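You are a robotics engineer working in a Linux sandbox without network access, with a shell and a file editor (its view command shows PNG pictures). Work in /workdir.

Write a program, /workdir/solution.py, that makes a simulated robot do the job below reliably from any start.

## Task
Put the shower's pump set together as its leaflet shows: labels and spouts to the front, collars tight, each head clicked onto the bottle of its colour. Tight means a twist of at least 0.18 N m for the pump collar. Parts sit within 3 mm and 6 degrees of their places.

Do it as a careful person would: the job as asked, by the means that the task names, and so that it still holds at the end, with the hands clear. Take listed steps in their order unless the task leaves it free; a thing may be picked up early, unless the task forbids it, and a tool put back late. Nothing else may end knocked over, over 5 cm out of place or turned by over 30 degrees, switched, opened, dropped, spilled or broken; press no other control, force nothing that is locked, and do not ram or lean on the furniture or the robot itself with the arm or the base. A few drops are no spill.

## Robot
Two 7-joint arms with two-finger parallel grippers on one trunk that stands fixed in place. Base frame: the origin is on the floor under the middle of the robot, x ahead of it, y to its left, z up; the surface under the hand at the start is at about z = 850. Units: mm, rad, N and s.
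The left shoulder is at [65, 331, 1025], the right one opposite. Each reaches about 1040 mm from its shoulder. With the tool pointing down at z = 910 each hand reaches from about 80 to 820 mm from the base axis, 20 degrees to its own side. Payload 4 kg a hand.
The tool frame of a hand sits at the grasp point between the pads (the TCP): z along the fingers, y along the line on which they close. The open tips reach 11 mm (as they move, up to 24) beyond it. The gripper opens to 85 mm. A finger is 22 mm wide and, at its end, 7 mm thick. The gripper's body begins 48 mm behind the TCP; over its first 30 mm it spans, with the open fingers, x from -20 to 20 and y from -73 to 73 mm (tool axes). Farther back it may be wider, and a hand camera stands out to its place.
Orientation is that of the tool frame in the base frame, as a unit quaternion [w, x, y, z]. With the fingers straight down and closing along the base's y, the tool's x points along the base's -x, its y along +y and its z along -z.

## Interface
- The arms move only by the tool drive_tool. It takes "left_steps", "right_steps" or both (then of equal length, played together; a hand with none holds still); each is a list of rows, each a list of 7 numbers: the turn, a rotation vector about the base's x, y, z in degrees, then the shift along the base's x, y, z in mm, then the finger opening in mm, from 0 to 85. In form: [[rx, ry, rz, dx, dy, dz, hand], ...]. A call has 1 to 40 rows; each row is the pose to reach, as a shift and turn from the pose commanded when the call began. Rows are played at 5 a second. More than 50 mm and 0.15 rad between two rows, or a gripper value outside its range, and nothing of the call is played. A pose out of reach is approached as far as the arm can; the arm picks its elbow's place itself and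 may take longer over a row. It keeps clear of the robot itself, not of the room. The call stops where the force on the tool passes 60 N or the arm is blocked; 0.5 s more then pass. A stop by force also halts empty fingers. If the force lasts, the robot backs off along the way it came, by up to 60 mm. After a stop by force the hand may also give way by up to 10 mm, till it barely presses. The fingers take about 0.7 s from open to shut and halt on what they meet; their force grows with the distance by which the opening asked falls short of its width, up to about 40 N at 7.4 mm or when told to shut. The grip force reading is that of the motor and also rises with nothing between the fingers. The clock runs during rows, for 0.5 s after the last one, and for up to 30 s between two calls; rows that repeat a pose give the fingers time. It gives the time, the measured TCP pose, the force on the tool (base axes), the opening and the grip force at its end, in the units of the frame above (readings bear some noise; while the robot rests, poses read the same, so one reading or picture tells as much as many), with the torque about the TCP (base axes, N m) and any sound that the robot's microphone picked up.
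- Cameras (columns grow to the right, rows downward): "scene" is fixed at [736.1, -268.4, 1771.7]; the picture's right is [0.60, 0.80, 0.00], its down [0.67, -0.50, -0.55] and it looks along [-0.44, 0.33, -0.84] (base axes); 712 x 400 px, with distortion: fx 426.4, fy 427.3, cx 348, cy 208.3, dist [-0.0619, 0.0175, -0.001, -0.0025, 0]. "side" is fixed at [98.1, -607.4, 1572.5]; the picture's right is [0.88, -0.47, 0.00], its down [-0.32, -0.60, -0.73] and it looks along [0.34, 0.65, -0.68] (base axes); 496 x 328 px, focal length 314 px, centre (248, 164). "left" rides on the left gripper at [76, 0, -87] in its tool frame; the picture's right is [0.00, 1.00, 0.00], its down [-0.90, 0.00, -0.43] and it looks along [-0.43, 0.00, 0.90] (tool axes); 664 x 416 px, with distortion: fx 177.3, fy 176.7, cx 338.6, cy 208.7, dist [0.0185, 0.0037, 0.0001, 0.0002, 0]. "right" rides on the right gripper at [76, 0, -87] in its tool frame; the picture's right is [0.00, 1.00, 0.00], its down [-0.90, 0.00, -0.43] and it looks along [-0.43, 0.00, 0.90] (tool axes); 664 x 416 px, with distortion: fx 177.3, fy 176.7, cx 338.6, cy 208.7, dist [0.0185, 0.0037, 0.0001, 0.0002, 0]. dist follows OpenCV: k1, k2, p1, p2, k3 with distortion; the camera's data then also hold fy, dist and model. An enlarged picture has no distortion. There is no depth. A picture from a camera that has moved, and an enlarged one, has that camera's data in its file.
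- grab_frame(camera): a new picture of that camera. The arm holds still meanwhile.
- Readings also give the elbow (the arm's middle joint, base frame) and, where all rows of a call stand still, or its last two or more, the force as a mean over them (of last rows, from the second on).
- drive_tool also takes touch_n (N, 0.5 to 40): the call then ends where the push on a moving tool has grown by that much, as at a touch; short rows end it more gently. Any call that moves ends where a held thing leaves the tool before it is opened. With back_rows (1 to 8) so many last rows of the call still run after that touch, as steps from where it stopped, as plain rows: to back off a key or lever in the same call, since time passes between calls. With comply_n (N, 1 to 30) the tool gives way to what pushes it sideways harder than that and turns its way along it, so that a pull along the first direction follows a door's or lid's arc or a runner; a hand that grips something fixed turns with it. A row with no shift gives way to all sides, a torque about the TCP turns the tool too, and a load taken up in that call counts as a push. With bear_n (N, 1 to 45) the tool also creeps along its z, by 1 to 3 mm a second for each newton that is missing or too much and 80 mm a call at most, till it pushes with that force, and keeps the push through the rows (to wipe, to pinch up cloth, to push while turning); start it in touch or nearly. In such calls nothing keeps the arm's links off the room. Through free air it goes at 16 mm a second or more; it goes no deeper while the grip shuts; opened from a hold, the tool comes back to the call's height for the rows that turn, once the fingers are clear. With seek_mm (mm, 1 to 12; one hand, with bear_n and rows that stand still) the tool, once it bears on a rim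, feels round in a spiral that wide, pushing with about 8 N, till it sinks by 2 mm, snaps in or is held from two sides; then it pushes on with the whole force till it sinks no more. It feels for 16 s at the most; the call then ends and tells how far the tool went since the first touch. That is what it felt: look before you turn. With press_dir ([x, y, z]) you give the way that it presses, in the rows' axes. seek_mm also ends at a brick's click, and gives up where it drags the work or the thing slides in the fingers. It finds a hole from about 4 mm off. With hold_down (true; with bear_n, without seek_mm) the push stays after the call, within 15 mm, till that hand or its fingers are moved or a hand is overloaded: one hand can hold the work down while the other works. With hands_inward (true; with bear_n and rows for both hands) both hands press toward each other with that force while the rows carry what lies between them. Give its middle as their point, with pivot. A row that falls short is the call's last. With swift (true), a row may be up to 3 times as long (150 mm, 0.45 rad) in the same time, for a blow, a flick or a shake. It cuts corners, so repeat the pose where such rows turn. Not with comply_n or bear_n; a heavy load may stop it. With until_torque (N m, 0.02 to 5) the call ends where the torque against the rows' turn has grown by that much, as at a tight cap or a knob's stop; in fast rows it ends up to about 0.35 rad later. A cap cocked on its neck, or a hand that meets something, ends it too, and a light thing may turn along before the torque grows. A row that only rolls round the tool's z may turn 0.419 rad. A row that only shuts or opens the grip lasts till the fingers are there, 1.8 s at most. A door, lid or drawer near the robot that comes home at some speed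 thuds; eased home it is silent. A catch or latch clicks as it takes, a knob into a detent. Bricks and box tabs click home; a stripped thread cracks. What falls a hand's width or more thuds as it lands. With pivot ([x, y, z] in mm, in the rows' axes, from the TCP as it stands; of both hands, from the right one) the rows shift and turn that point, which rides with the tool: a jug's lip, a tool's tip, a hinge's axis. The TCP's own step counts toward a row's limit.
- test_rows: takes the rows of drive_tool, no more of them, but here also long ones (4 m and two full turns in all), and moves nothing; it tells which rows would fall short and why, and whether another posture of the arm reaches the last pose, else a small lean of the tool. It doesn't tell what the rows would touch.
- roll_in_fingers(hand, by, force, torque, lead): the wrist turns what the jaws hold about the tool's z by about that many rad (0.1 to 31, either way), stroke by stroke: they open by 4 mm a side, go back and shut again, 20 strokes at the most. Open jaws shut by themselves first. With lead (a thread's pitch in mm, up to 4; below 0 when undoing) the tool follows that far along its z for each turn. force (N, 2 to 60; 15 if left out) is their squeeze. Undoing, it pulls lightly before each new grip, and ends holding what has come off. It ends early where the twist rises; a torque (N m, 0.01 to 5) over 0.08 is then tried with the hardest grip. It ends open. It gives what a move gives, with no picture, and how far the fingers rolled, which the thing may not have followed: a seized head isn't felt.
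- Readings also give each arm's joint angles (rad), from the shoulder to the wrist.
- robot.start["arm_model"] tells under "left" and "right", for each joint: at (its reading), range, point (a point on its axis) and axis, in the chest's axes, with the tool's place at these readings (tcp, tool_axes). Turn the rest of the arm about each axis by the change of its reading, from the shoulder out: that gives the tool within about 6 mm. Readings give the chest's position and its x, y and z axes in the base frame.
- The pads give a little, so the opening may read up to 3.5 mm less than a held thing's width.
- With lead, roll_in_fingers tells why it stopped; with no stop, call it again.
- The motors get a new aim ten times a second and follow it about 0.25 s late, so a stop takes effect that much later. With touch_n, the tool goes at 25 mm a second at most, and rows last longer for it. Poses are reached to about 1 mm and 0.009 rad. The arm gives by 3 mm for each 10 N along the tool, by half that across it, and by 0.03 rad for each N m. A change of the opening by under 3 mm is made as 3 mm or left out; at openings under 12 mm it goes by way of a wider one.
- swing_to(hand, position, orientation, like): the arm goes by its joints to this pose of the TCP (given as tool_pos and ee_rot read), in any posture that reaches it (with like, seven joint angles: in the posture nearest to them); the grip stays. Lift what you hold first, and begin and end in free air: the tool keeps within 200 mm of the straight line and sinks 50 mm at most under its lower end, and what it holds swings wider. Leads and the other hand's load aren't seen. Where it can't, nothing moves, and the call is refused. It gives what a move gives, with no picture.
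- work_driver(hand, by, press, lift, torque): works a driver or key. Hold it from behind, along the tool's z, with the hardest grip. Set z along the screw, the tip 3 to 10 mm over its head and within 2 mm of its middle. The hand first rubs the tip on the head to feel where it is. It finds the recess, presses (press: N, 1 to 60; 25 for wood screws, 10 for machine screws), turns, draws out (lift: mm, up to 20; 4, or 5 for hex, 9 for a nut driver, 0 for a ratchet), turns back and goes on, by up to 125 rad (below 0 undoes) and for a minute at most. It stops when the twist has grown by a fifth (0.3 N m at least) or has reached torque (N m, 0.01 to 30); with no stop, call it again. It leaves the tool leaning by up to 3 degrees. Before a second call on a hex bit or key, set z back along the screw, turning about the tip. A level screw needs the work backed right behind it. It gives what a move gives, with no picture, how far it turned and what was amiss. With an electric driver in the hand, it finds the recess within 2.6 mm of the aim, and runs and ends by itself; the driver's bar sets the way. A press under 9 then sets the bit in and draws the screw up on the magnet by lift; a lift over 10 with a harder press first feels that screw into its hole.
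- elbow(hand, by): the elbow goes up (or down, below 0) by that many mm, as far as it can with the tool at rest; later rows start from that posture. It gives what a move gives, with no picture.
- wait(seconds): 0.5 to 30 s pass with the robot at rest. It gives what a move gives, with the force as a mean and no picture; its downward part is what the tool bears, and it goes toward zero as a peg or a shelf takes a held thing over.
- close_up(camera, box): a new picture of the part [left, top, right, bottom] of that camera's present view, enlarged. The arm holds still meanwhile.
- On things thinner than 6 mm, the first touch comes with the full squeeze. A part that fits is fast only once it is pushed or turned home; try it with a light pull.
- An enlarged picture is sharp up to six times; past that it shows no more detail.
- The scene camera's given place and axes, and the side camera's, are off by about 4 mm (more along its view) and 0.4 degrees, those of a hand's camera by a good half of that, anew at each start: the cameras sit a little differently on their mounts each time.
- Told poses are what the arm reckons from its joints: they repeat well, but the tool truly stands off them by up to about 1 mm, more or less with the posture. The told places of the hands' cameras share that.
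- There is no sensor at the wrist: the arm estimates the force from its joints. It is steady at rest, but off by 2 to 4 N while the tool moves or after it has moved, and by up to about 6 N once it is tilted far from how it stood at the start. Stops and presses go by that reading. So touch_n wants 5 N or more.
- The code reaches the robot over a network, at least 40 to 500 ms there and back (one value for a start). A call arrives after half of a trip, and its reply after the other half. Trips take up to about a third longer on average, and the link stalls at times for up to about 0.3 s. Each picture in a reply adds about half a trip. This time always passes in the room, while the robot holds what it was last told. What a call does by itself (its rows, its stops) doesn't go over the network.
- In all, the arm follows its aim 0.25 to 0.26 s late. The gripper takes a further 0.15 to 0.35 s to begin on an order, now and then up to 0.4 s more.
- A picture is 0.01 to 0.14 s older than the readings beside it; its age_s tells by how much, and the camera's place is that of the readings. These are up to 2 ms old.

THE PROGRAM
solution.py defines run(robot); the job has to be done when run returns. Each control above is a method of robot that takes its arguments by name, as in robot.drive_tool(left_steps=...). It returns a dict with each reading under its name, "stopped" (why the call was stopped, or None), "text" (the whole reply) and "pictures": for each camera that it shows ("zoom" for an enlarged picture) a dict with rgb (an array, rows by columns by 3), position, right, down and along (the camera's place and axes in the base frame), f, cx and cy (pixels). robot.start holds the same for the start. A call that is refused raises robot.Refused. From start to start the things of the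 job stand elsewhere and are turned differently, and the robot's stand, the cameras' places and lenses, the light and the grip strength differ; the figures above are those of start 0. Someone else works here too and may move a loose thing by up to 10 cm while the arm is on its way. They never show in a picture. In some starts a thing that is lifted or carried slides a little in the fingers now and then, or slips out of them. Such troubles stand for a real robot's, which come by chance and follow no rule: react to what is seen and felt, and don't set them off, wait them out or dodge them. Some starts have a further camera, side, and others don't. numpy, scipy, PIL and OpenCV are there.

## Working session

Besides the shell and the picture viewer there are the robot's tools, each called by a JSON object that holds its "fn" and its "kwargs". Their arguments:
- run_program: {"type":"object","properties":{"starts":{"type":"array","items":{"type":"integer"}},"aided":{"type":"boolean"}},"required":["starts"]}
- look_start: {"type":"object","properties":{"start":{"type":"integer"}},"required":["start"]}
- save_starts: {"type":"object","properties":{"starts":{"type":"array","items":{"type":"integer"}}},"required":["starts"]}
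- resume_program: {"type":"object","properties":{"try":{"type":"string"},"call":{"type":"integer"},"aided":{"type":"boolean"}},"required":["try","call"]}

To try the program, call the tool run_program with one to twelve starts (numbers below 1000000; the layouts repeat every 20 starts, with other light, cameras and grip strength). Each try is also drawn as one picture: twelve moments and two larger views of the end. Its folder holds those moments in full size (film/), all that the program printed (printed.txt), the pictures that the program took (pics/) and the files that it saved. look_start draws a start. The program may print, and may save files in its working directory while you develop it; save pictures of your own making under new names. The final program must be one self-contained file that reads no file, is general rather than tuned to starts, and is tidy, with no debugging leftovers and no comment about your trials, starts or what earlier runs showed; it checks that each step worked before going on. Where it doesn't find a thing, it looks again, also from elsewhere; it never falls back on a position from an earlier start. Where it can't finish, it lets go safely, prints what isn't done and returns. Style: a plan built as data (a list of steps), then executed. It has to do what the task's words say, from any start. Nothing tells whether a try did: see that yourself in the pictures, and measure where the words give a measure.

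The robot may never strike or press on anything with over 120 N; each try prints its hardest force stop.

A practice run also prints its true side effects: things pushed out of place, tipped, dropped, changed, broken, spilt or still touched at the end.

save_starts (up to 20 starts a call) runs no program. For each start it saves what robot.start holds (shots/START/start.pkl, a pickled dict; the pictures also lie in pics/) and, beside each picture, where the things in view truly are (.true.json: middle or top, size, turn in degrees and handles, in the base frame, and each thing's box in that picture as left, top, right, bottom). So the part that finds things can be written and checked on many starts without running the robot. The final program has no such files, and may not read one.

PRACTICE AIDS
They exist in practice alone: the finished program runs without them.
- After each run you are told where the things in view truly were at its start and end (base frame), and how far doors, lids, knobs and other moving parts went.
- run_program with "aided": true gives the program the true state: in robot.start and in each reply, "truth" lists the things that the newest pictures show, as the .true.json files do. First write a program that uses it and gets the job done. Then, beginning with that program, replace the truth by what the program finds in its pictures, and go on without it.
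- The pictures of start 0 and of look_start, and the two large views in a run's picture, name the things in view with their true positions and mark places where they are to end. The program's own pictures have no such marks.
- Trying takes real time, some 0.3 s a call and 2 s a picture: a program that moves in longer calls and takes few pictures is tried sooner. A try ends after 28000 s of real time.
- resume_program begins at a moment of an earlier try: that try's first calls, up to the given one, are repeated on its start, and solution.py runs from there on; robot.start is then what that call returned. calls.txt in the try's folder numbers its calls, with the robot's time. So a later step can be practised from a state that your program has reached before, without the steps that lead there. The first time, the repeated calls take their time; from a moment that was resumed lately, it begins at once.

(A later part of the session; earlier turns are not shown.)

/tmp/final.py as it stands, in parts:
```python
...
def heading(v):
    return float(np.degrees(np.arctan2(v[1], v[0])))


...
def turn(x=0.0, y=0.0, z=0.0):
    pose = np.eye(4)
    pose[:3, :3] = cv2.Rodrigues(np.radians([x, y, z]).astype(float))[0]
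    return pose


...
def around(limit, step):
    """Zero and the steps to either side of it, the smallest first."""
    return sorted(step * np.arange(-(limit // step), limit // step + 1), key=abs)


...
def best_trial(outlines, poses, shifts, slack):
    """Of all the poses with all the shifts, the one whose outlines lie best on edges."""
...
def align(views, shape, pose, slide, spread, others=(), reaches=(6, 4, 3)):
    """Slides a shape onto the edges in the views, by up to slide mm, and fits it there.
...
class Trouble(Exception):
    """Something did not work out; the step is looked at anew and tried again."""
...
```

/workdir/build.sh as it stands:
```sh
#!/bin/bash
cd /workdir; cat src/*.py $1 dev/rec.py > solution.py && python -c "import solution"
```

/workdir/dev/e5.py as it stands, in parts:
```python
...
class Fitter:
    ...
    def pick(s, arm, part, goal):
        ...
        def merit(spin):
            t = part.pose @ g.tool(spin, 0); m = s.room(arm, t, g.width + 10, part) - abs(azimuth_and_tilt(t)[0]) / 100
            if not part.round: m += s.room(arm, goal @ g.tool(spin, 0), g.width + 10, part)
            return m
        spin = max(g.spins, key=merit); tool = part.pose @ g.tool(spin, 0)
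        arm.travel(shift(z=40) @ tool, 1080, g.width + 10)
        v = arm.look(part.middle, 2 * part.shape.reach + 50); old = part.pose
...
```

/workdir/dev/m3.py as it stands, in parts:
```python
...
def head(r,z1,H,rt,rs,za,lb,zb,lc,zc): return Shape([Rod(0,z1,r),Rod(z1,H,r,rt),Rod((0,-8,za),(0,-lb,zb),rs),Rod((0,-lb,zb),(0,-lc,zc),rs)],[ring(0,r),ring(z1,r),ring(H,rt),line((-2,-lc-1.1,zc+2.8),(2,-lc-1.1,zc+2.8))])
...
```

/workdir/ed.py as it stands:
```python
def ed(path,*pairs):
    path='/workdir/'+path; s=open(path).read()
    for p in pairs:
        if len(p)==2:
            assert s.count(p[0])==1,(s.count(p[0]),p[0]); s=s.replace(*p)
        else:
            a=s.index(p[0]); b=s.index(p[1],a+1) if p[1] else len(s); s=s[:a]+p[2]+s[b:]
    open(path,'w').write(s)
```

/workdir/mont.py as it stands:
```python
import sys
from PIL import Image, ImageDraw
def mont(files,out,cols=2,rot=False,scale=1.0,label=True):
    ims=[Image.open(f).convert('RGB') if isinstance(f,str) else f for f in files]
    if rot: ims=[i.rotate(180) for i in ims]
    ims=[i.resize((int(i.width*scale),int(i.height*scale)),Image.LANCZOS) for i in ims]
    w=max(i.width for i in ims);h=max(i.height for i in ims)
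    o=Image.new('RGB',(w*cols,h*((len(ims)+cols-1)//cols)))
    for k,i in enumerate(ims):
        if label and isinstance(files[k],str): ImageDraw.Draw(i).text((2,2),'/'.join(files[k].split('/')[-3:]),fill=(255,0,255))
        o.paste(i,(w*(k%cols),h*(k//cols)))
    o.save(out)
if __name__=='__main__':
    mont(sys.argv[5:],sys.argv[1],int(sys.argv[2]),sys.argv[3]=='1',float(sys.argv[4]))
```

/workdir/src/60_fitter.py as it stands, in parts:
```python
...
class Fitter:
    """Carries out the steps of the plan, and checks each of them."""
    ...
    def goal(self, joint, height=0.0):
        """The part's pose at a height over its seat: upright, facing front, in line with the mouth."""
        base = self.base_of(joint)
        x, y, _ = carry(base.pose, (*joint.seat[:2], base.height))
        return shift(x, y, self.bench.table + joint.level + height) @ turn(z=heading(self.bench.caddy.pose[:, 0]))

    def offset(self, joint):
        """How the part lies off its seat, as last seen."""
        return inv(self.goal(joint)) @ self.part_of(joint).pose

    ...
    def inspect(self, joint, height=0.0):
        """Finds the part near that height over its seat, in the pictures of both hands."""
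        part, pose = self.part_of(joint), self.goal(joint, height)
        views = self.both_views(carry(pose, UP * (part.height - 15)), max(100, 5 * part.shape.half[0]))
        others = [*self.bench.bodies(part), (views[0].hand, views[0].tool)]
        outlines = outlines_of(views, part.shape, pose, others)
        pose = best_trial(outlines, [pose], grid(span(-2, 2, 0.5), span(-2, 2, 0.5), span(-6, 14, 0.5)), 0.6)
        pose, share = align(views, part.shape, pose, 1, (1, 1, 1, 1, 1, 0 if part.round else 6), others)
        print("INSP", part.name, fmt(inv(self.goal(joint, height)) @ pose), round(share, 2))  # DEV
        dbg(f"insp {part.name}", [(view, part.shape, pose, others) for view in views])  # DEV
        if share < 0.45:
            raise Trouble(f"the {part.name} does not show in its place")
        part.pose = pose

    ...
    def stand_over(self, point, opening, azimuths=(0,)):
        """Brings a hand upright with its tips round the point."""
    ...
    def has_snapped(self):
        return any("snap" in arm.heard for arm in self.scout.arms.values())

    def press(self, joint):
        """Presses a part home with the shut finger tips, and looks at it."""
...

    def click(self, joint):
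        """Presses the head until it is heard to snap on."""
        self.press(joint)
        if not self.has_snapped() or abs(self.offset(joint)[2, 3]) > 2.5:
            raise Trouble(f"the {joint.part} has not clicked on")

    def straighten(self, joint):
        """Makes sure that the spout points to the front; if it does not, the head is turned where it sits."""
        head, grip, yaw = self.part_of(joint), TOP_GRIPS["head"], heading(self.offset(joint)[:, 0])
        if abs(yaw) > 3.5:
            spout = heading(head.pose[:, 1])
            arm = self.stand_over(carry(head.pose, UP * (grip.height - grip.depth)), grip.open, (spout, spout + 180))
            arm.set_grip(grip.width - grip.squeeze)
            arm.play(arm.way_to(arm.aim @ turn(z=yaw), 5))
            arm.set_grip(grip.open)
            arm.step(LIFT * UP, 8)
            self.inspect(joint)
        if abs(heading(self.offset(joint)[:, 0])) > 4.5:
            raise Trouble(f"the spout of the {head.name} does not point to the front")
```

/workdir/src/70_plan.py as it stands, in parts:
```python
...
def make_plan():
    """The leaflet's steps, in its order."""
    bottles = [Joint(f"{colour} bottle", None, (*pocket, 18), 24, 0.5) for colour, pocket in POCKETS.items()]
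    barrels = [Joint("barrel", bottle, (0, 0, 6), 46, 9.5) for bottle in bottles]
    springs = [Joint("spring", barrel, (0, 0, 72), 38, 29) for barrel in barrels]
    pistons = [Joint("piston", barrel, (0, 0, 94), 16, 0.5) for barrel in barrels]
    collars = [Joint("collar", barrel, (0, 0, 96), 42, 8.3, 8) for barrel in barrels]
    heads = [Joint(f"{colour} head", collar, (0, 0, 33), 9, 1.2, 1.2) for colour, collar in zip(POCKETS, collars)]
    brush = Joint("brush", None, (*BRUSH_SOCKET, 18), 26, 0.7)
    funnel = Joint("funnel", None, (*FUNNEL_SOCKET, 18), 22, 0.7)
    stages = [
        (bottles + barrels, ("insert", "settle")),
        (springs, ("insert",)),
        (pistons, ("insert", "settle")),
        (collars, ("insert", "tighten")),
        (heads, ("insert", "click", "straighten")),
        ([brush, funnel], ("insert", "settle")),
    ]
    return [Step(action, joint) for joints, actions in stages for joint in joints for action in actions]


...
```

View /workdir/runs/029_start1/film.png

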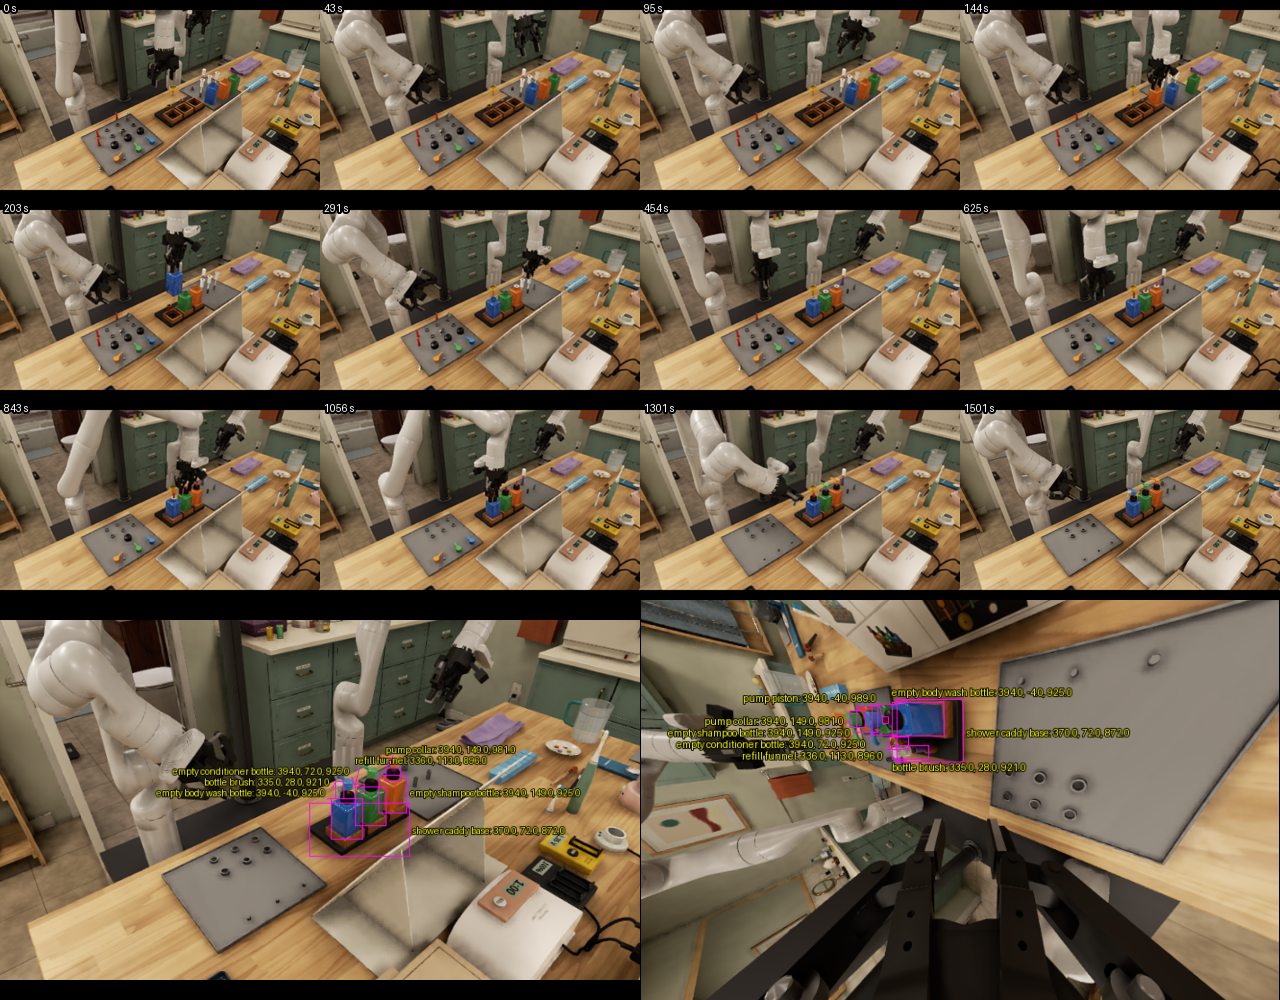

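```bash
cd /workdir && rm -f v/*.png; ls runs/029_start1 | grep -E "insp_.*head|^cp0[456]"; python mont.py v/a.png 1 0 0.8 $(ls runs/029_start1/*insp_orange_head.jpg | tail -1) $(ls runs/029_start1/*insp_blue_head.jpg | tail -1)
```

```text
cp0400.pkl
cp0409.pkl
cp0434.pkl
cp0443.pkl
cp0466.pkl
cp0475.pkl
cp0502.pkl
cp0509.pkl
cp0565.pkl
cp0572.pkl
cp0631.pkl
cp0638.pkl
cp0660.pkl
cp0685.pkl
d0502_insp_orange_head.jpg
d0509_insp_orange_head.jpg
d0565_insp_green_head.jpg
d0572_insp_green_head.jpg
d0631_insp_blue_head.jpg
d0638_insp_blue_head.jpg
```

View /workdir/v/a.png

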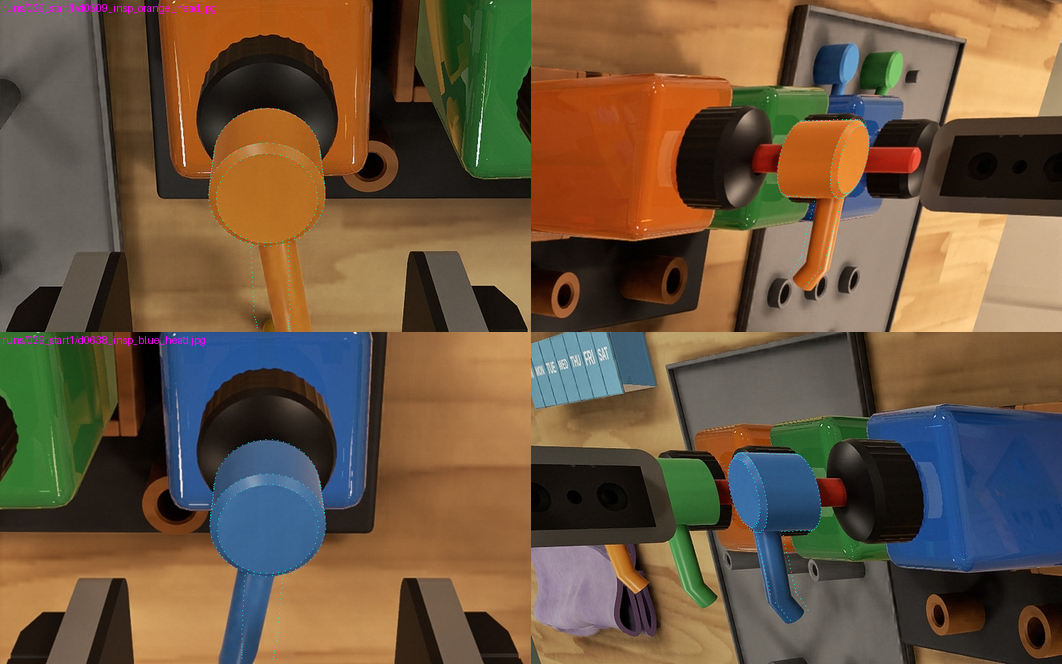

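```bash
cd /workdir && python - <<'E'
from ed import ed
ed('src/60_fitter.py',
('max(100, 5 * part.shape.half[0])','max(100, 5 * part.shape.half[1])'),
('''        pose, share = align(views, part.shape, pose, 1, (1, 1, 1, 1, 1, 0 if part.round else 6), others)
''','''        if not part.round:
            pose = best_trial(outlines, [pose @ turn(z=yaw) for yaw in around(30, 1)], np.zeros((1, 3)), 0.6)
        pose, share = align(views, part.shape, pose, 1, (1, 1, 1, 1, 1, 0 if part.round else 2), others)
'''))
E
cd dev; python m1.py 029_start1 2>&1 | grep -E "NEW.*(head|bottle)|TROUB|Error"; python m1.py 028_start39 268 2>&1 | grep -E "NEW.*(head|bottle)|TROUB|Error"; cd ..; echo '["029_start1", 638]' > dev/resume.json; cat > /tmp/x.py <<'E'

_st = Fitter.straighten
def _all(self, joint):
    for j in self.chosen:
        if j.part.endswith('head'):
            self.stand_over(self.goal(j, 60)[:3, 3], 42); self.inspect(j); _st(self, j)
Fitter.straighten = _all
E
./build.sh /tmp/x.py
```

```text
 NEW orange bottle [-0.41 -0.4   0.45] lean [ 0.03 -0.18] yaw 0.2 0.84
 NEW green bottle [-0.46 -0.54  0.42] lean [-0.07 -0.11] yaw 0.0 0.82
 NEW blue bottle [-0.57 -0.3   0.32] lean [0.06 0.1 ] yaw -0.3 0.83
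TROUBLE the green bottle does not show where it was
 NEW orange head [-0.21 -0.35  0.73] lean [0.97 0.38] yaw 8.9 0.9
 NEW orange head [-0.03  0.27  0.03] lean [-0.04 -0.15] yaw 9.0 0.89
 NEW green head [ 0.01 -0.03  0.38] lean [-0.07 -0.09] yaw -0.2 0.91
 NEW green head [0.72 0.22 0.37] lean [-0.02 -0.07] yaw -0.5 0.9
 NEW blue head [0.52 0.05 1.85] lean [0.28 0.57] yaw -10.0 0.92
 NEW blue head [0.35 0.39 0.44] lean [0.11 0.22] yaw -10.1 0.9
 NEW orange head [0.36 0.38 2.41] lean [-0.51 -0.51] yaw -0.6 0.84
 NEW orange head [ 0.38  0.42 -0.89] lean [-0.2  -0.17] yaw -0.9 0.82
 NEW orange head [0.73 0.73 0.37] lean [-0.31 -0.18] yaw -1.1 0.85
 NEW green head [ 0.14 -0.03  1.61] lean [ 0.32 -0.15] yaw -0.1 0.86
 NEW green head [ 0.1   0.31 -1.08] lean [-0.13 -0.19] yaw -0.1 0.84
 NEW green head [0.4  0.67 0.2 ] lean [-0.11 -0.24] yaw -0.6 0.82
 NEW blue head [ 0.26 -0.23  1.62] lean [ 0.36 -0.71] yaw -0.3 0.88
 NEW blue head [ 0.25  0.44 -1.22] lean [ 0.04 -0.28] yaw -0.6 0.89
```

{"fn": "resume_program", "kwargs": {"try": "029_start1", "call": 638}}

```text
start 1: the program ran to its end; ended at 1502 s after 49 calls; force stops 0; side effects: none; picture: runs/030_start1/film.png
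truly, at the start (base frame, mm): shower caddy base middle [370.0, 72.0, 872.0], turned -90.0 degrees; pump barrel middle [351.0, 249.0, 910.0], turned -90.0 degrees; pump spring middle [235.0, -147.0, 866.0], turned 173.0 degrees; pump piston middle [217.0, -202.0, 872.0], turned -136.0 degrees; empty shampoo bottle middle [432.0, 340.0, 912.0], turned -90.0 degrees; pump barrel middle [350.0, 311.0, 910.0], turned -90.0 degrees; pump spring middle [320.0, -243.0, 866.0], turned 66.0 degrees; pump piston middle [270.0, -328.0, 877.0], turned 138.0 degrees; empty conditioner bottle middle [432.0, 426.0, 912.0], turned -90.0 degrees; pump barrel middle [351.0, 375.0, 910.0], turned -90.0 degrees; pump spring middle [430.0, -399.0, 861.0], turned -158.0 degrees; pump piston middle [318.0, -347.0, 877.0], turned 26.0 degrees; empty body wash bottle middle [415.0, 255.0, 912.0], turned -164.0 degrees; refill funnel middle [237.0, 147.0, 878.0], turned -36.0 degrees; bottle brush middle [272.0, 360.0, 908.0], turned -90.0 degrees; pump collar middle [364.0, -170.0, 865.0], turned -90.0 degrees
truly, at the end (base frame, mm): shower caddy base middle [370.0, 72.0, 872.0], turned -90.0 degrees; pump barrel middle [395.0, -4.0, 929.0], turned -87.0 degrees; pump spring middle [394.0, 73.0, 957.0], turned 164.0 degrees; pump piston middle [394.0, -4.0, 989.0], turned -138.0 degrees; empty shampoo bottle middle [394.0, 149.0, 925.0], turned -89.0 degrees; pump barrel middle [394.0, 73.0, 929.0], turned -109.0 degrees; pump spring middle [394.0, 148.0, 957.0], turned 109.0 degrees; pump piston middle [394.0, 73.0, 990.0], turned 138.0 degrees; empty conditioner bottle middle [394.0, 72.0, 925.0], turned -89.0 degrees; pump barrel middle [394.0, 148.0, 929.0], turned -88.0 degrees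; pump spring middle [395.0, -4.0, 957.0], turned 178.0 degrees; pump piston middle [394.0, 148.0, 989.0], turned 31.0 degrees; empty body wash bottle middle [394.0, -4.0, 925.0], turned -89.0 degrees; refill funnel middle [335.0, 113.0, 896.0], turned -38.0 degrees; bottle brush middle [335.0, 28.0, 921.0], turned -169.0 degrees; pump collar middle [394.0, 149.0, 981.0], turned -138.0 degrees
```

```bash
cd /workdir && grep -E "^STEP" runs/030_start1/out.txt | cut -c1-60; echo '["029_start1", 631]' > dev/resume.json; ./build.sh /tmp/x.py && echo built
```

```text
STEP insert the brush [real 1485 cpu 1]
STEP settle the brush [real 1533 cpu 4]
STEP insert the funnel [real 1533 cpu 4]
STEP settle the funnel [real 1584 cpu 7]
built
```

{"fn": "resume_program", "kwargs": {"try": "029_start1", "call": 631}}

```text
start 1: the program ran to its end; ended at 1593 s after 132 calls; force stops 0; side effects: none; picture: runs/031_start1/film.png
truly, at the start (base frame, mm): shower caddy base middle [370.0, 72.0, 872.0], turned -90.0 degrees; pump barrel middle [351.0, 249.0, 910.0], turned -90.0 degrees; pump spring middle [235.0, -147.0, 866.0], turned 173.0 degrees; pump piston middle [217.0, -202.0, 872.0], turned -136.0 degrees; empty shampoo bottle middle [432.0, 340.0, 912.0], turned -90.0 degrees; pump barrel middle [350.0, 311.0, 910.0], turned -90.0 degrees; pump spring middle [320.0, -243.0, 866.0], turned 66.0 degrees; pump piston middle [270.0, -328.0, 877.0], turned 138.0 degrees; empty conditioner bottle middle [432.0, 426.0, 912.0], turned -90.0 degrees; pump barrel middle [351.0, 375.0, 910.0], turned -90.0 degrees; pump spring middle [430.0, -399.0, 861.0], turned -158.0 degrees; pump piston middle [318.0, -347.0, 877.0], turned 26.0 degrees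; empty body wash bottle middle [415.0, 255.0, 912.0], turned -164.0 degrees; refill funnel middle [237.0, 147.0, 878.0], turned -36.0 degrees; bottle brush middle [272.0, 360.0, 908.0], turned -90.0 degrees; pump collar middle [364.0, -170.0, 865.0], turned -90.0 degrees
truly, at the end (base frame, mm): shower caddy base middle [370.0, 72.0, 872.0], turned -90.0 degrees; pump barrel middle [395.0, -4.0, 929.0], turned -87.0 degrees; pump spring middle [394.0, 73.0, 957.0], turned 164.0 degrees; pump piston middle [394.0, -4.0, 989.0], turned -138.0 degrees; empty shampoo bottle middle [394.0, 148.0, 925.0], turned -92.0 degrees; pump barrel middle [394.0, 73.0, 929.0], turned -109.0 degrees; pump spring middle [393.0, 148.0, 957.0], turned 106.0 degrees; pump piston middle [394.0, 73.0, 990.0], turned 138.0 degrees; empty conditioner bottle middle [394.0, 72.0, 925.0], turned -89.0 degrees; pump barrel middle [394.0, 148.0, 929.0], turned -91.0 degrees; pump spring middle [395.0, -4.0, 957.0], turned 178.0 degrees; pump piston middle [394.0, 148.0, 989.0], turned 28.0 degrees; empty body wash bottle middle [394.0, -4.0, 925.0], turned -89.0 degrees; refill funnel middle [336.0, 112.0, 896.0], turned -32.0 degrees; bottle brush middle [336.0, 28.0, 921.0], turned -174.0 degrees; pump collar middle [394.0, 148.0, 981.0], turned -141.0 degrees
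#19 to straighten the blue head of the blue bottle: the spout of the orange head does not point to the front
#30 to straighten the blue head of the blue bottle: the spout of the orange head does not point to the front
#41 to straighten the blue head of the blue bottle: the spout of the orange head does not point to the front
#52 to straighten the blue head of the blue bottle: the spout of the orange head does not point to the front
#63 to straighten the blue head of the blue bottle: the spout of the orange head does not point to the front
#74 to straighten the blue head of the blue bottle: the spout of the orange head does not point to the front
#85 to straighten the blue head of the blue bottle: the spout of the orange head does not point to the front
#85 gave up to straighten the blue head of the blue bottle
```

```bash
cd /workdir; awk '/STEP straighten/{f=1} f' runs/031_start1/out.txt | head -34 | cut -c1-170; grep "^INSP orange" runs/031_start1/out.txt | tail -2
```

```text
STEP straighten the blue head of the blue bottle [real 1709 cpu 2]
   # 9 drive l  t 1416.0 [393.1, 149.0, 1083.6] F [2.9, -2.3, 0.7] Tz 0.0 op 41.8 0.1 j7 -0.473 
   # 10 pic left [real 1712 cpu 2]
   # 11 pic right [real 1713 cpu 2]
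INSP orange head [0.14 0.45 0.24] lean [-0.08 -0.1 ] yaw 8.7 0.85
   # 12 drive l  t 1418.4 [394.2, 148.6, 1071.2] F [2.3, -1.7, 1.0] Tz 0.11 op 31.7 0.1 j7 -0.618 
   # 13 drive l  t 1419.7 [393.9, 148.7, 1029.0] F [3.2, -1.1, -0.8] Tz 0.15 op 31.7 0.1 j7 -0.614 
   # 14 drive l  t 1422.1 [393.9, 148.7, 1029.1] F [3.1, -1.2, -0.7] Tz 0.14 op 22.0 22.5 j7 -0.614 
   # 15 drive l  t 1423.3 [393.8, 148.5, 1029.1] F [2.4, -1.5, 1.3] Tz 0.3 op 22.0 21.5 j7 -0.471 
   # 16 drive l  t 1425.0 [393.9, 148.5, 1029.1] F [2.4, -1.4, 1.4] Tz 0.18 op 32.0 0.2 j7 -0.468 
   # 17 drive l  t 1427.1 [393.2, 148.8, 1074.1] F [2.1, -2.0, -0.4] Tz -0.01 op 32.0 0.0 j7 -0.473 
   # 18 pic left [real 1733 cpu 2]
   # 19 pic right [real 1734 cpu 2]
INSP orange head [0.37 0.16 0.36] lean [0.01 0.01] yaw 5.7 0.87
to straighten the blue head of the blue bottle: the spout of the orange head does not point to the front
STEP straighten the blue head of the blue bottle [real 1735 cpu 3]
   # 20 drive l  t 1429.4 [393.3, 149.0, 1084.8] F [2.8, -1.3, -0.1] Tz -0.05 op 42.1 0.1 j7 -0.473 
   # 21 pic left [real 1737 cpu 3]
   # 22 pic right [real 1737 cpu 3]
INSP orange head [0.22 0.24 0.29] lean [-0.07 -0.04] yaw 5.7 0.86
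   # 23 drive l  t 1432.2 [393.9, 148.2, 1071.6] F [3.9, -2.8, 0.6] Tz 0.12 op 32.0 0.0 j7 -0.565 
   # 24 drive l  t 1433.5 [393.9, 148.3, 1028.9] F [2.6, -1.8, 0.1] Tz 0.08 op 32.0 0.1 j7 -0.562 
   # 25 drive l  t 1435.8 [393.9, 148.3, 1029.1] F [2.8, -1.7, 0.2] Tz 0.08 op 22.0 22.2 j7 -0.562 
   # 26 drive l  t 1436.7 [394.0, 148.3, 1029.0] F [1.9, -2.6, 1.3] Tz 0.37 op 22.0 22.7 j7 -0.475 
   # 27 drive l  t 1438.4 [394.0, 148.3, 1029.0] F [1.9, -3.1, 1.5] Tz 0.23 op 32.0 0.1 j7 -0.466 
   # 28 drive l  t 1440.6 [393.8, 148.5, 1074.3] F [1.8, -1.6, -1.4] Tz -0.06 op 32.0 0.0 j7 -0.469 
   # 29 pic left [real 1757 cpu 3]
   # 30 pic right [real 1757 cpu 3]
INSP orange head [0.26 0.08 0.37] lean [ 0.03 -0.01] yaw 5.7 0.86
to straighten the blue head of the blue bottle: the spout of the orange head does not point to the front
STEP straighten the blue head of the blue bottle [real 1758 cpu 4]
   # 31 drive l  t 1442.8 [393.2, 149.1, 1084.5] F [3.5, -2.1, -2.5] Tz -0.05 op 42.1 0.1 j7 -0.478 
   # 32 pic left [real 1760 cpu 4]
   # 33 pic right [real 1760 cpu 4]
INSP orange head [0.29 0.06 0.36] lean [0.03 0.01] yaw 5.7 0.87
INSP orange head [0.35 0.16 0.36] lean [0.02 0.  ] yaw 5.7 0.87
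```

```bash
cd /workdir && python - <<'E'
from ed import ed
ed('src/70_plan.py',('("insert", "click", "straighten")','("insert", "straighten", "click")'))
ed('src/60_fitter.py',
('    def click(self','    def straighten',''),
('''"""Makes sure that the spout points to the front; if it does not, the head is turned where it sits."""''','''"""Turns the spout to the front if it is off, while the head is still loose on its stem."""'''),
('if abs(yaw) > 3.5:','if abs(yaw) > 2.5:'),
('''        if abs(heading(self.offset(joint)[:, 0])) > 4.5:
            raise Trouble(f"the spout of the {head.name} does not point to the front")
''','''        if abs(heading(self.offset(joint)[:, 0])) > 4:
            raise Trouble(f"the spout of the {head.name} does not point to the front")

    def click(self, joint):
        """Presses the head until it is heard to snap on."""
        self.press(joint)
        off = self.offset(joint)
        if not self.has_snapped() or abs(off[2, 3]) > 2.5:
            raise Trouble(f"the {joint.part} has not clicked on")
        if abs(heading(off[:, 0])) > 6:
            raise Trouble(f"the {joint.part} has turned away from the front")
'''))
E
cat > /tmp/x.py <<'E'

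_ck = Fitter.click
def _both(self, joint):
    self.inspect(joint, joint.rest); self.straighten(joint); _ck(self, joint)
Fitter.click = _both
E
./build.sh /tmp/x.py && echo built
```

```text
built
```

{"fn": "resume_program", "kwargs": {"try": "029_start1", "call": 631}}

```text
start 1: the program ran to its end; ended at 1515 s after 66 calls; force stops 0; side effects: none; picture: runs/032_start1/film.png
truly, at the start (base frame, mm): shower caddy base middle [370.0, 72.0, 872.0], turned -90.0 degrees; pump barrel middle [351.0, 249.0, 910.0], turned -90.0 degrees; pump spring middle [235.0, -147.0, 866.0], turned 173.0 degrees; pump piston middle [217.0, -202.0, 872.0], turned -136.0 degrees; empty shampoo bottle middle [432.0, 340.0, 912.0], turned -90.0 degrees; pump barrel middle [350.0, 311.0, 910.0], turned -90.0 degrees; pump spring middle [320.0, -243.0, 866.0], turned 66.0 degrees; pump piston middle [270.0, -328.0, 877.0], turned 138.0 degrees; empty conditioner bottle middle [432.0, 426.0, 912.0], turned -90.0 degrees; pump barrel middle [351.0, 375.0, 910.0], turned -90.0 degrees; pump spring middle [430.0, -399.0, 861.0], turned -158.0 degrees; pump piston middle [318.0, -347.0, 877.0], turned 26.0 degrees; empty body wash bottle middle [415.0, 255.0, 912.0], turned -164.0 degrees; refill funnel middle [237.0, 147.0, 878.0], turned -36.0 degrees; bottle brush middle [272.0, 360.0, 908.0], turned -90.0 degrees; pump collar middle [364.0, -170.0, 865.0], turned -90.0 degrees
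truly, at the end (base frame, mm): shower caddy base middle [370.0, 72.0, 872.0], turned -90.0 degrees; pump piston middle [394.0, -4.0, 989.0], turned -128.0 degrees; empty shampoo bottle middle [394.0, 149.0, 925.0], turned -89.0 degrees; pump piston middle [394.0, 73.0, 990.0], turned 138.0 degrees; empty conditioner bottle middle [394.0, 72.0, 925.0], turned -89.0 degrees; pump piston middle [394.0, 148.0, 989.0], turned 31.0 degrees; empty body wash bottle middle [394.0, -4.0, 925.0], turned -89.0 degrees; refill funnel middle [335.0, 113.0, 896.0], turned -32.0 degrees; bottle brush middle [336.0, 27.0, 921.0], turned -173.0 degrees; pump collar middle [394.0, 149.0, 981.0], turned -138.0 degrees; orange pump head middle [380.0, 146.0, 1012.0], turned -81.0 degrees; pump collar middle [394.0, -4.0, 981.0], turned 111.0 degrees; green pump head middle [379.0, 72.0, 1012.0], turned -90.0 degrees; pump collar middle [394.0, 72.0, 981.0], turned 131.0 degrees; blue pump head middle [380.0, -4.0, 1012.0], turned -90.0 degrees; pump parts tray middle [350.0, -260.0, 856.0], turned -90.0 degrees
```

```bash
cd /workdir && grep -E "^(INSP|STEP|to )|heard" runs/032_start1/out.txt | cut -c1-150; ./build.sh && echo "nominal dev build"
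```

```text
STEP click the blue head of the blue bottle [real 2 cpu 0]
INSP blue head [ 0.43 -0.06  1.79] lean [0.17 0.51] yaw -10.0 0.9
INSP blue head [ 0.29 -0.06  2.94] lean [0.2 0.6] yaw -0.0 0.9
   # 14 drive l {'touch_n': 40} t 1421.1 [393.8, -4.0, 1045.1] F [1.4, -1.9, 2.4] Tz 0.01 op 0.0 28.2 j7 -0.749 heard: snap | stopped in row 25 (left 
INSP blue head [0.52 0.41 0.48] lean [-0.04  0.1 ] yaw -0.3 0.9
STEP straighten the blue head of the blue bottle [real 47 cpu 2]
STEP insert the brush [real 47 cpu 2]
INSP brush [ 0.62  0.27 -0.04] lean [-0.32  0.07] yaw -0.0 0.66
STEP settle the brush [real 91 cpu 4]
STEP insert the funnel [real 91 cpu 4]
INSP funnel [-0.56 -0.75  0.09] lean [-0.    0.32] yaw -0.0 0.92
STEP settle the funnel [real 145 cpu 6]
nominal dev build
```

```bash
cd /workdir; cp -r src old/src_e
```

```text
(no output)
```

{"fn": "run_program", "kwargs": {"starts": [20,23,25,27]}}

```text
start 20: the program ran to its end; ended at 1167 s after 610 calls; force stops 0; side effects: none; picture: runs/033_start20/film.png
truly, at the start (base frame, mm): shower caddy base middle [408.0, 68.0, 872.0], turned -96.0 degrees; pump barrel middle [350.0, 302.0, 910.0], turned -89.0 degrees; pump spring middle [404.0, -328.0, 866.0], turned 162.0 degrees; pump piston middle [361.0, -289.0, 877.0], turned -56.0 degrees; empty shampoo bottle middle [431.0, 394.0, 912.0], turned -89.0 degrees; pump barrel middle [349.0, 365.0, 910.0], turned -89.0 degrees; pump spring middle [261.0, -326.0, 866.0], turned -31.0 degrees; pump piston middle [276.0, -167.0, 877.0], turned 28.0 degrees; empty conditioner bottle middle [430.0, 480.0, 912.0], turned -89.0 degrees; pump barrel middle [350.0, 427.0, 910.0], turned -89.0 degrees; pump spring middle [295.0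, -106.0, 866.0], turned 29.0 degrees; pump piston middle [215.0, -104.0, 872.0], turned 8.0 degrees; empty body wash bottle middle [432.0, 308.0, 912.0], turned -89.0 degrees; refill funnel middle [286.0, 191.0, 878.0], turned 48.0 degrees; bottle brush middle [271.0, 412.0, 908.0], turned -89.0 degrees; pump collar middle [364.0, -120.0, 865.0], turned -90.0 degrees
truly, at the end (base frame, mm): shower caddy base middle [408.0, 69.0, 872.0], turned -96.0 degrees; pump barrel middle [425.0, -9.0, 929.0], turned -88.0 degrees; pump spring middle [434.0, 66.0, 957.0], turned -178.0 degrees; pump piston middle [440.0, 142.0, 989.0], turned -59.0 degrees; empty shampoo bottle middle [440.0, 143.0, 925.0], turned -96.0 degrees; pump barrel middle [433.0, 66.0, 929.0], turned -86.0 degrees; pump spring middle [439.0, 143.0, 957.0], turned -46.0 degrees; pump piston middle [433.0, 66.0, 989.0], turned 27.0 degrees; empty conditioner bottle middle [432.0, 66.0, 925.0], turned -95.0 degrees; pump barrel middle [440.0, 142.0, 929.0], turned -91.0 degrees; pump spring middle [425.0, -10.0, 957.0], turned 29.0 degrees; pump piston middle [425.0, -9.0, 990.0], turned 10.0 degrees; empty body wash bottle middle [425.0, -9.0, 925.0], turned -95.0 degrees; refill funnel middle [378.0, 112.0, 896.0], turned 46.0 degrees; bottle brush middle [370.0, 27.0, 921.0], turned -173.0 degrees; pump collar middle [440.0, 143.0, 981.0], turned 38.0 degrees
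#116 to insert the green bottle: the green bottle did not go in
#497 to click the orange head of the orange bottle: the right arm fell short of its goal

start 23: the program ran to its end; ended at 1410 s after 562 calls; force stops 0; side effects: none; picture: runs/033_start23/film.png
truly, at the start (base frame, mm): shower caddy base middle [447.0, 134.0, 872.0], turned -18.0 degrees; pump barrel middle [451.0, 299.0, 910.0], turned -90.0 degrees; pump spring middle [319.0, -79.0, 861.0], turned 146.0 degrees; pump piston middle [374.0, -208.0, 877.0], turned -23.0 degrees; empty shampoo bottle middle [532.0, 390.0, 912.0], turned -90.0 degrees; pump barrel middle [450.0, 361.0, 910.0], turned -90.0 degrees; pump spring middle [585.0, -182.0, 861.0], turned 23.0 degrees; pump piston middle [401.0, -70.0, 872.0], turned -150.0 degrees; empty conditioner bottle middle [532.0, 476.0, 912.0], turned -90.0 degrees; pump barrel middle [451.0, 424.0, 910.0], turned -90.0 degrees; pump spring middle [389.0, -291.0, 866.0], turned 51.0 degrees; pump piston middle [469.0, -311.0, 877.0], turned 33.0 degrees; empty body wash bottle middle [532.0, 304.0, 912.0], turned -90.0 degrees; refill funnel middle [320.0, 370.0, 878.0], turned -114.0 degrees; bottle brush middle [372.0, 410.0, 908.0], turned -90.0 degrees; pump collar middle [464.0, -120.0, 865.0], turned -90.0 degrees
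truly, at the end (base frame, mm): shower caddy base middle [447.0, 134.0, 872.0], turned -18.0 degrees; pump barrel middle [527.0, 133.0, 929.0], turned -89.0 degrees; pump spring middle [455.0, 156.0, 957.0], turned 140.0 degrees; pump piston middle [527.0, 133.0, 990.0], turned -25.0 degrees; empty shampoo bottle middle [382.0, 180.0, 925.0], turned -17.0 degrees; pump barrel middle [382.0, 179.0, 929.0], turned -88.0 degrees; pump spring middle [527.0, 133.0, 957.0], turned -21.0 degrees; pump piston middle [455.0, 155.0, 990.0], turned -151.0 degrees; empty conditioner bottle middle [455.0, 156.0, 925.0], turned -18.0 degrees; pump barrel middle [454.0, 156.0, 929.0], turned -88.0 degrees; pump spring middle [382.0, 180.0, 957.0], turned 33.0 degrees; pump piston middle [382.0, 180.0, 989.0], turned 39.0 degrees; empty body wash bottle middle [527.0, 133.0, 925.0], turned -17.0 degrees; refill funnel middle [398.0, 113.0, 896.0], turned -28.0 degrees; bottle brush middle [480.0, 88.0, 921.0], turned -92.0 degrees; pump collar middle [382.0, 180.0, 981.0], turned 112.0 degrees

start 25: the program ran to its end; ended at 1323 s after 561 calls; force stops 0; side effects: none; picture: runs/033_start25/film.png
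truly, at the start (base frame, mm): shower caddy base middle [454.0, 54.0, 872.0], turned -106.0 degrees; pump barrel middle [453.0, 255.0, 910.0], turned -88.0 degrees; pump spring middle [334.0, -310.0, 866.0], turned -126.0 degrees; pump piston middle [419.0, -121.0, 872.0], turned 53.0 degrees; empty shampoo bottle middle [531.0, 349.0, 912.0], turned -88.0 degrees; pump barrel middle [450.0, 319.0, 910.0], turned -88.0 degrees; pump spring middle [376.0, -306.0, 866.0], turned 25.0 degrees; pump piston middle [584.0, -193.0, 872.0], turned -53.0 degrees; empty conditioner bottle middle [528.0, 435.0, 912.0], turned -88.0 degrees; pump barrel middle [449.0, 380.0, 910.0], turned -88.0 degrees; pump spring middle [394.0, -256.0, 866.0], turned -165.0 degrees; pump piston middle [468.0, -396.0, 872.0], turned 176.0 degrees; empty body wash bottle middle [534.0, 263.0, 912.0], turned -88.0 degrees; refill funnel middle [315.0, 68.0, 878.0], turned -31.0 degrees; bottle brush middle [371.0, 363.0, 908.0], turned -88.0 degrees; pump collar middle [464.0, -170.0, 865.0], turned -90.0 degrees
truly, at the end (base frame, mm): shower caddy base middle [454.0, 54.0, 872.0], turned -106.0 degrees; pump barrel middle [456.0, -25.0, 929.0], turned -64.0 degrees; pump spring middle [498.0, 121.0, 957.0], turned -125.0 degrees; pump piston middle [498.0, 121.0, 989.0], turned 53.0 degrees; empty shampoo bottle middle [498.0, 121.0, 925.0], turned -105.0 degrees; pump barrel middle [498.0, 121.0, 929.0], turned -90.0 degrees; pump spring middle [456.0, -25.0, 957.0], turned 29.0 degrees; pump piston middle [478.0, 48.0, 989.0], turned -48.0 degrees; empty conditioner bottle middle [477.0, 48.0, 925.0], turned -106.0 degrees; pump barrel middle [478.0, 48.0, 929.0], turned -82.0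 degrees; pump spring middle [478.0, 48.0, 957.0], turned -103.0 degrees; pump piston middle [456.0, -25.0, 989.0], turned 172.0 degrees; empty body wash bottle middle [456.0, -25.0, 925.0], turned -106.0 degrees; refill funnel middle [432.0, 103.0, 896.0], turned -32.0 degrees; bottle brush middle [409.0, 20.0, 921.0], turned -169.0 degrees; pump collar middle [498.0, 121.0, 981.0], turned 50.0 degrees

start 27: the program ran to its end; ended at 1137 s after 555 calls; force stops 0; side effects: none; picture: runs/033_start27/film.png
truly, at the start (base frame, mm): shower caddy base middle [375.0, 54.0, 872.0], turned 56.0 degrees; pump barrel middle [351.0, 249.0, 910.0], turned -90.0 degrees; pump spring middle [301.0, -256.0, 866.0], turned -90.0 degrees; pump piston middle [271.0, -322.0, 877.0], turned 28.0 degrees; empty shampoo bottle middle [432.0, 340.0, 912.0], turned -90.0 degrees; pump barrel middle [350.0, 311.0, 910.0], turned -90.0 degrees; pump spring middle [327.0, -120.0, 861.0], turned 87.0 degrees; pump piston middle [277.0, -388.0, 877.0], turned 143.0 degrees; empty conditioner bottle middle [432.0, 426.0, 912.0], turned -90.0 degrees; pump barrel middle [351.0, 375.0, 910.0], turned -90.0 degrees; pump spring middle [277.0, -226.0, 866.0], turned 129.0 degrees; pump piston middle [292.0, -352.0, 877.0], turned -48.0 degrees; empty body wash bottle middle [432.0, 254.0, 912.0], turned -90.0 degrees; refill funnel middle [206.0, 203.0, 878.0], turned -48.0 degrees; bottle brush middle [272.0, 360.0, 908.0], turned -90.0 degrees; pump collar middle [361.0, -180.0, 865.0], turned -88.0 degrees
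truly, at the end (base frame, mm): shower caddy base middle [375.0, 54.0, 872.0], turned 56.0 degrees; pump barrel middle [398.0, 130.0, 929.0], turned -87.0 degrees; pump spring middle [313.0, 5.0, 957.0], turned 160.0 degrees; pump piston middle [398.0, 131.0, 990.0], turned 62.0 degrees; empty shampoo bottle middle [313.0, 4.0, 925.0], turned 57.0 degrees; pump barrel middle [355.0, 68.0, 929.0], turned -96.0 degrees; pump spring middle [397.0, 131.0, 957.0], turned -167.0 degrees; pump piston middle [355.0, 68.0, 990.0], turned 129.0 degrees; empty conditioner bottle middle [355.0, 68.0, 925.0], turned 57.0 degrees; pump barrel middle [313.0, 4.0, 929.0], turned -91.0 degrees; pump spring middle [356.0, 68.0, 957.0], turned 137.0 degrees; pump piston middle [313.0, 4.0, 989.0], turned -49.0 degrees; empty body wash bottle middle [397.0, 131.0, 925.0], turned 57.0 degrees; refill funnel middle [380.0, 1.0, 896.0], turned -85.0 degrees; bottle brush middle [428.0, 72.0, 921.0], turned -7.0 degrees; pump collar middle [313.0, 4.0, 981.0], turned 77.0 degrees
```

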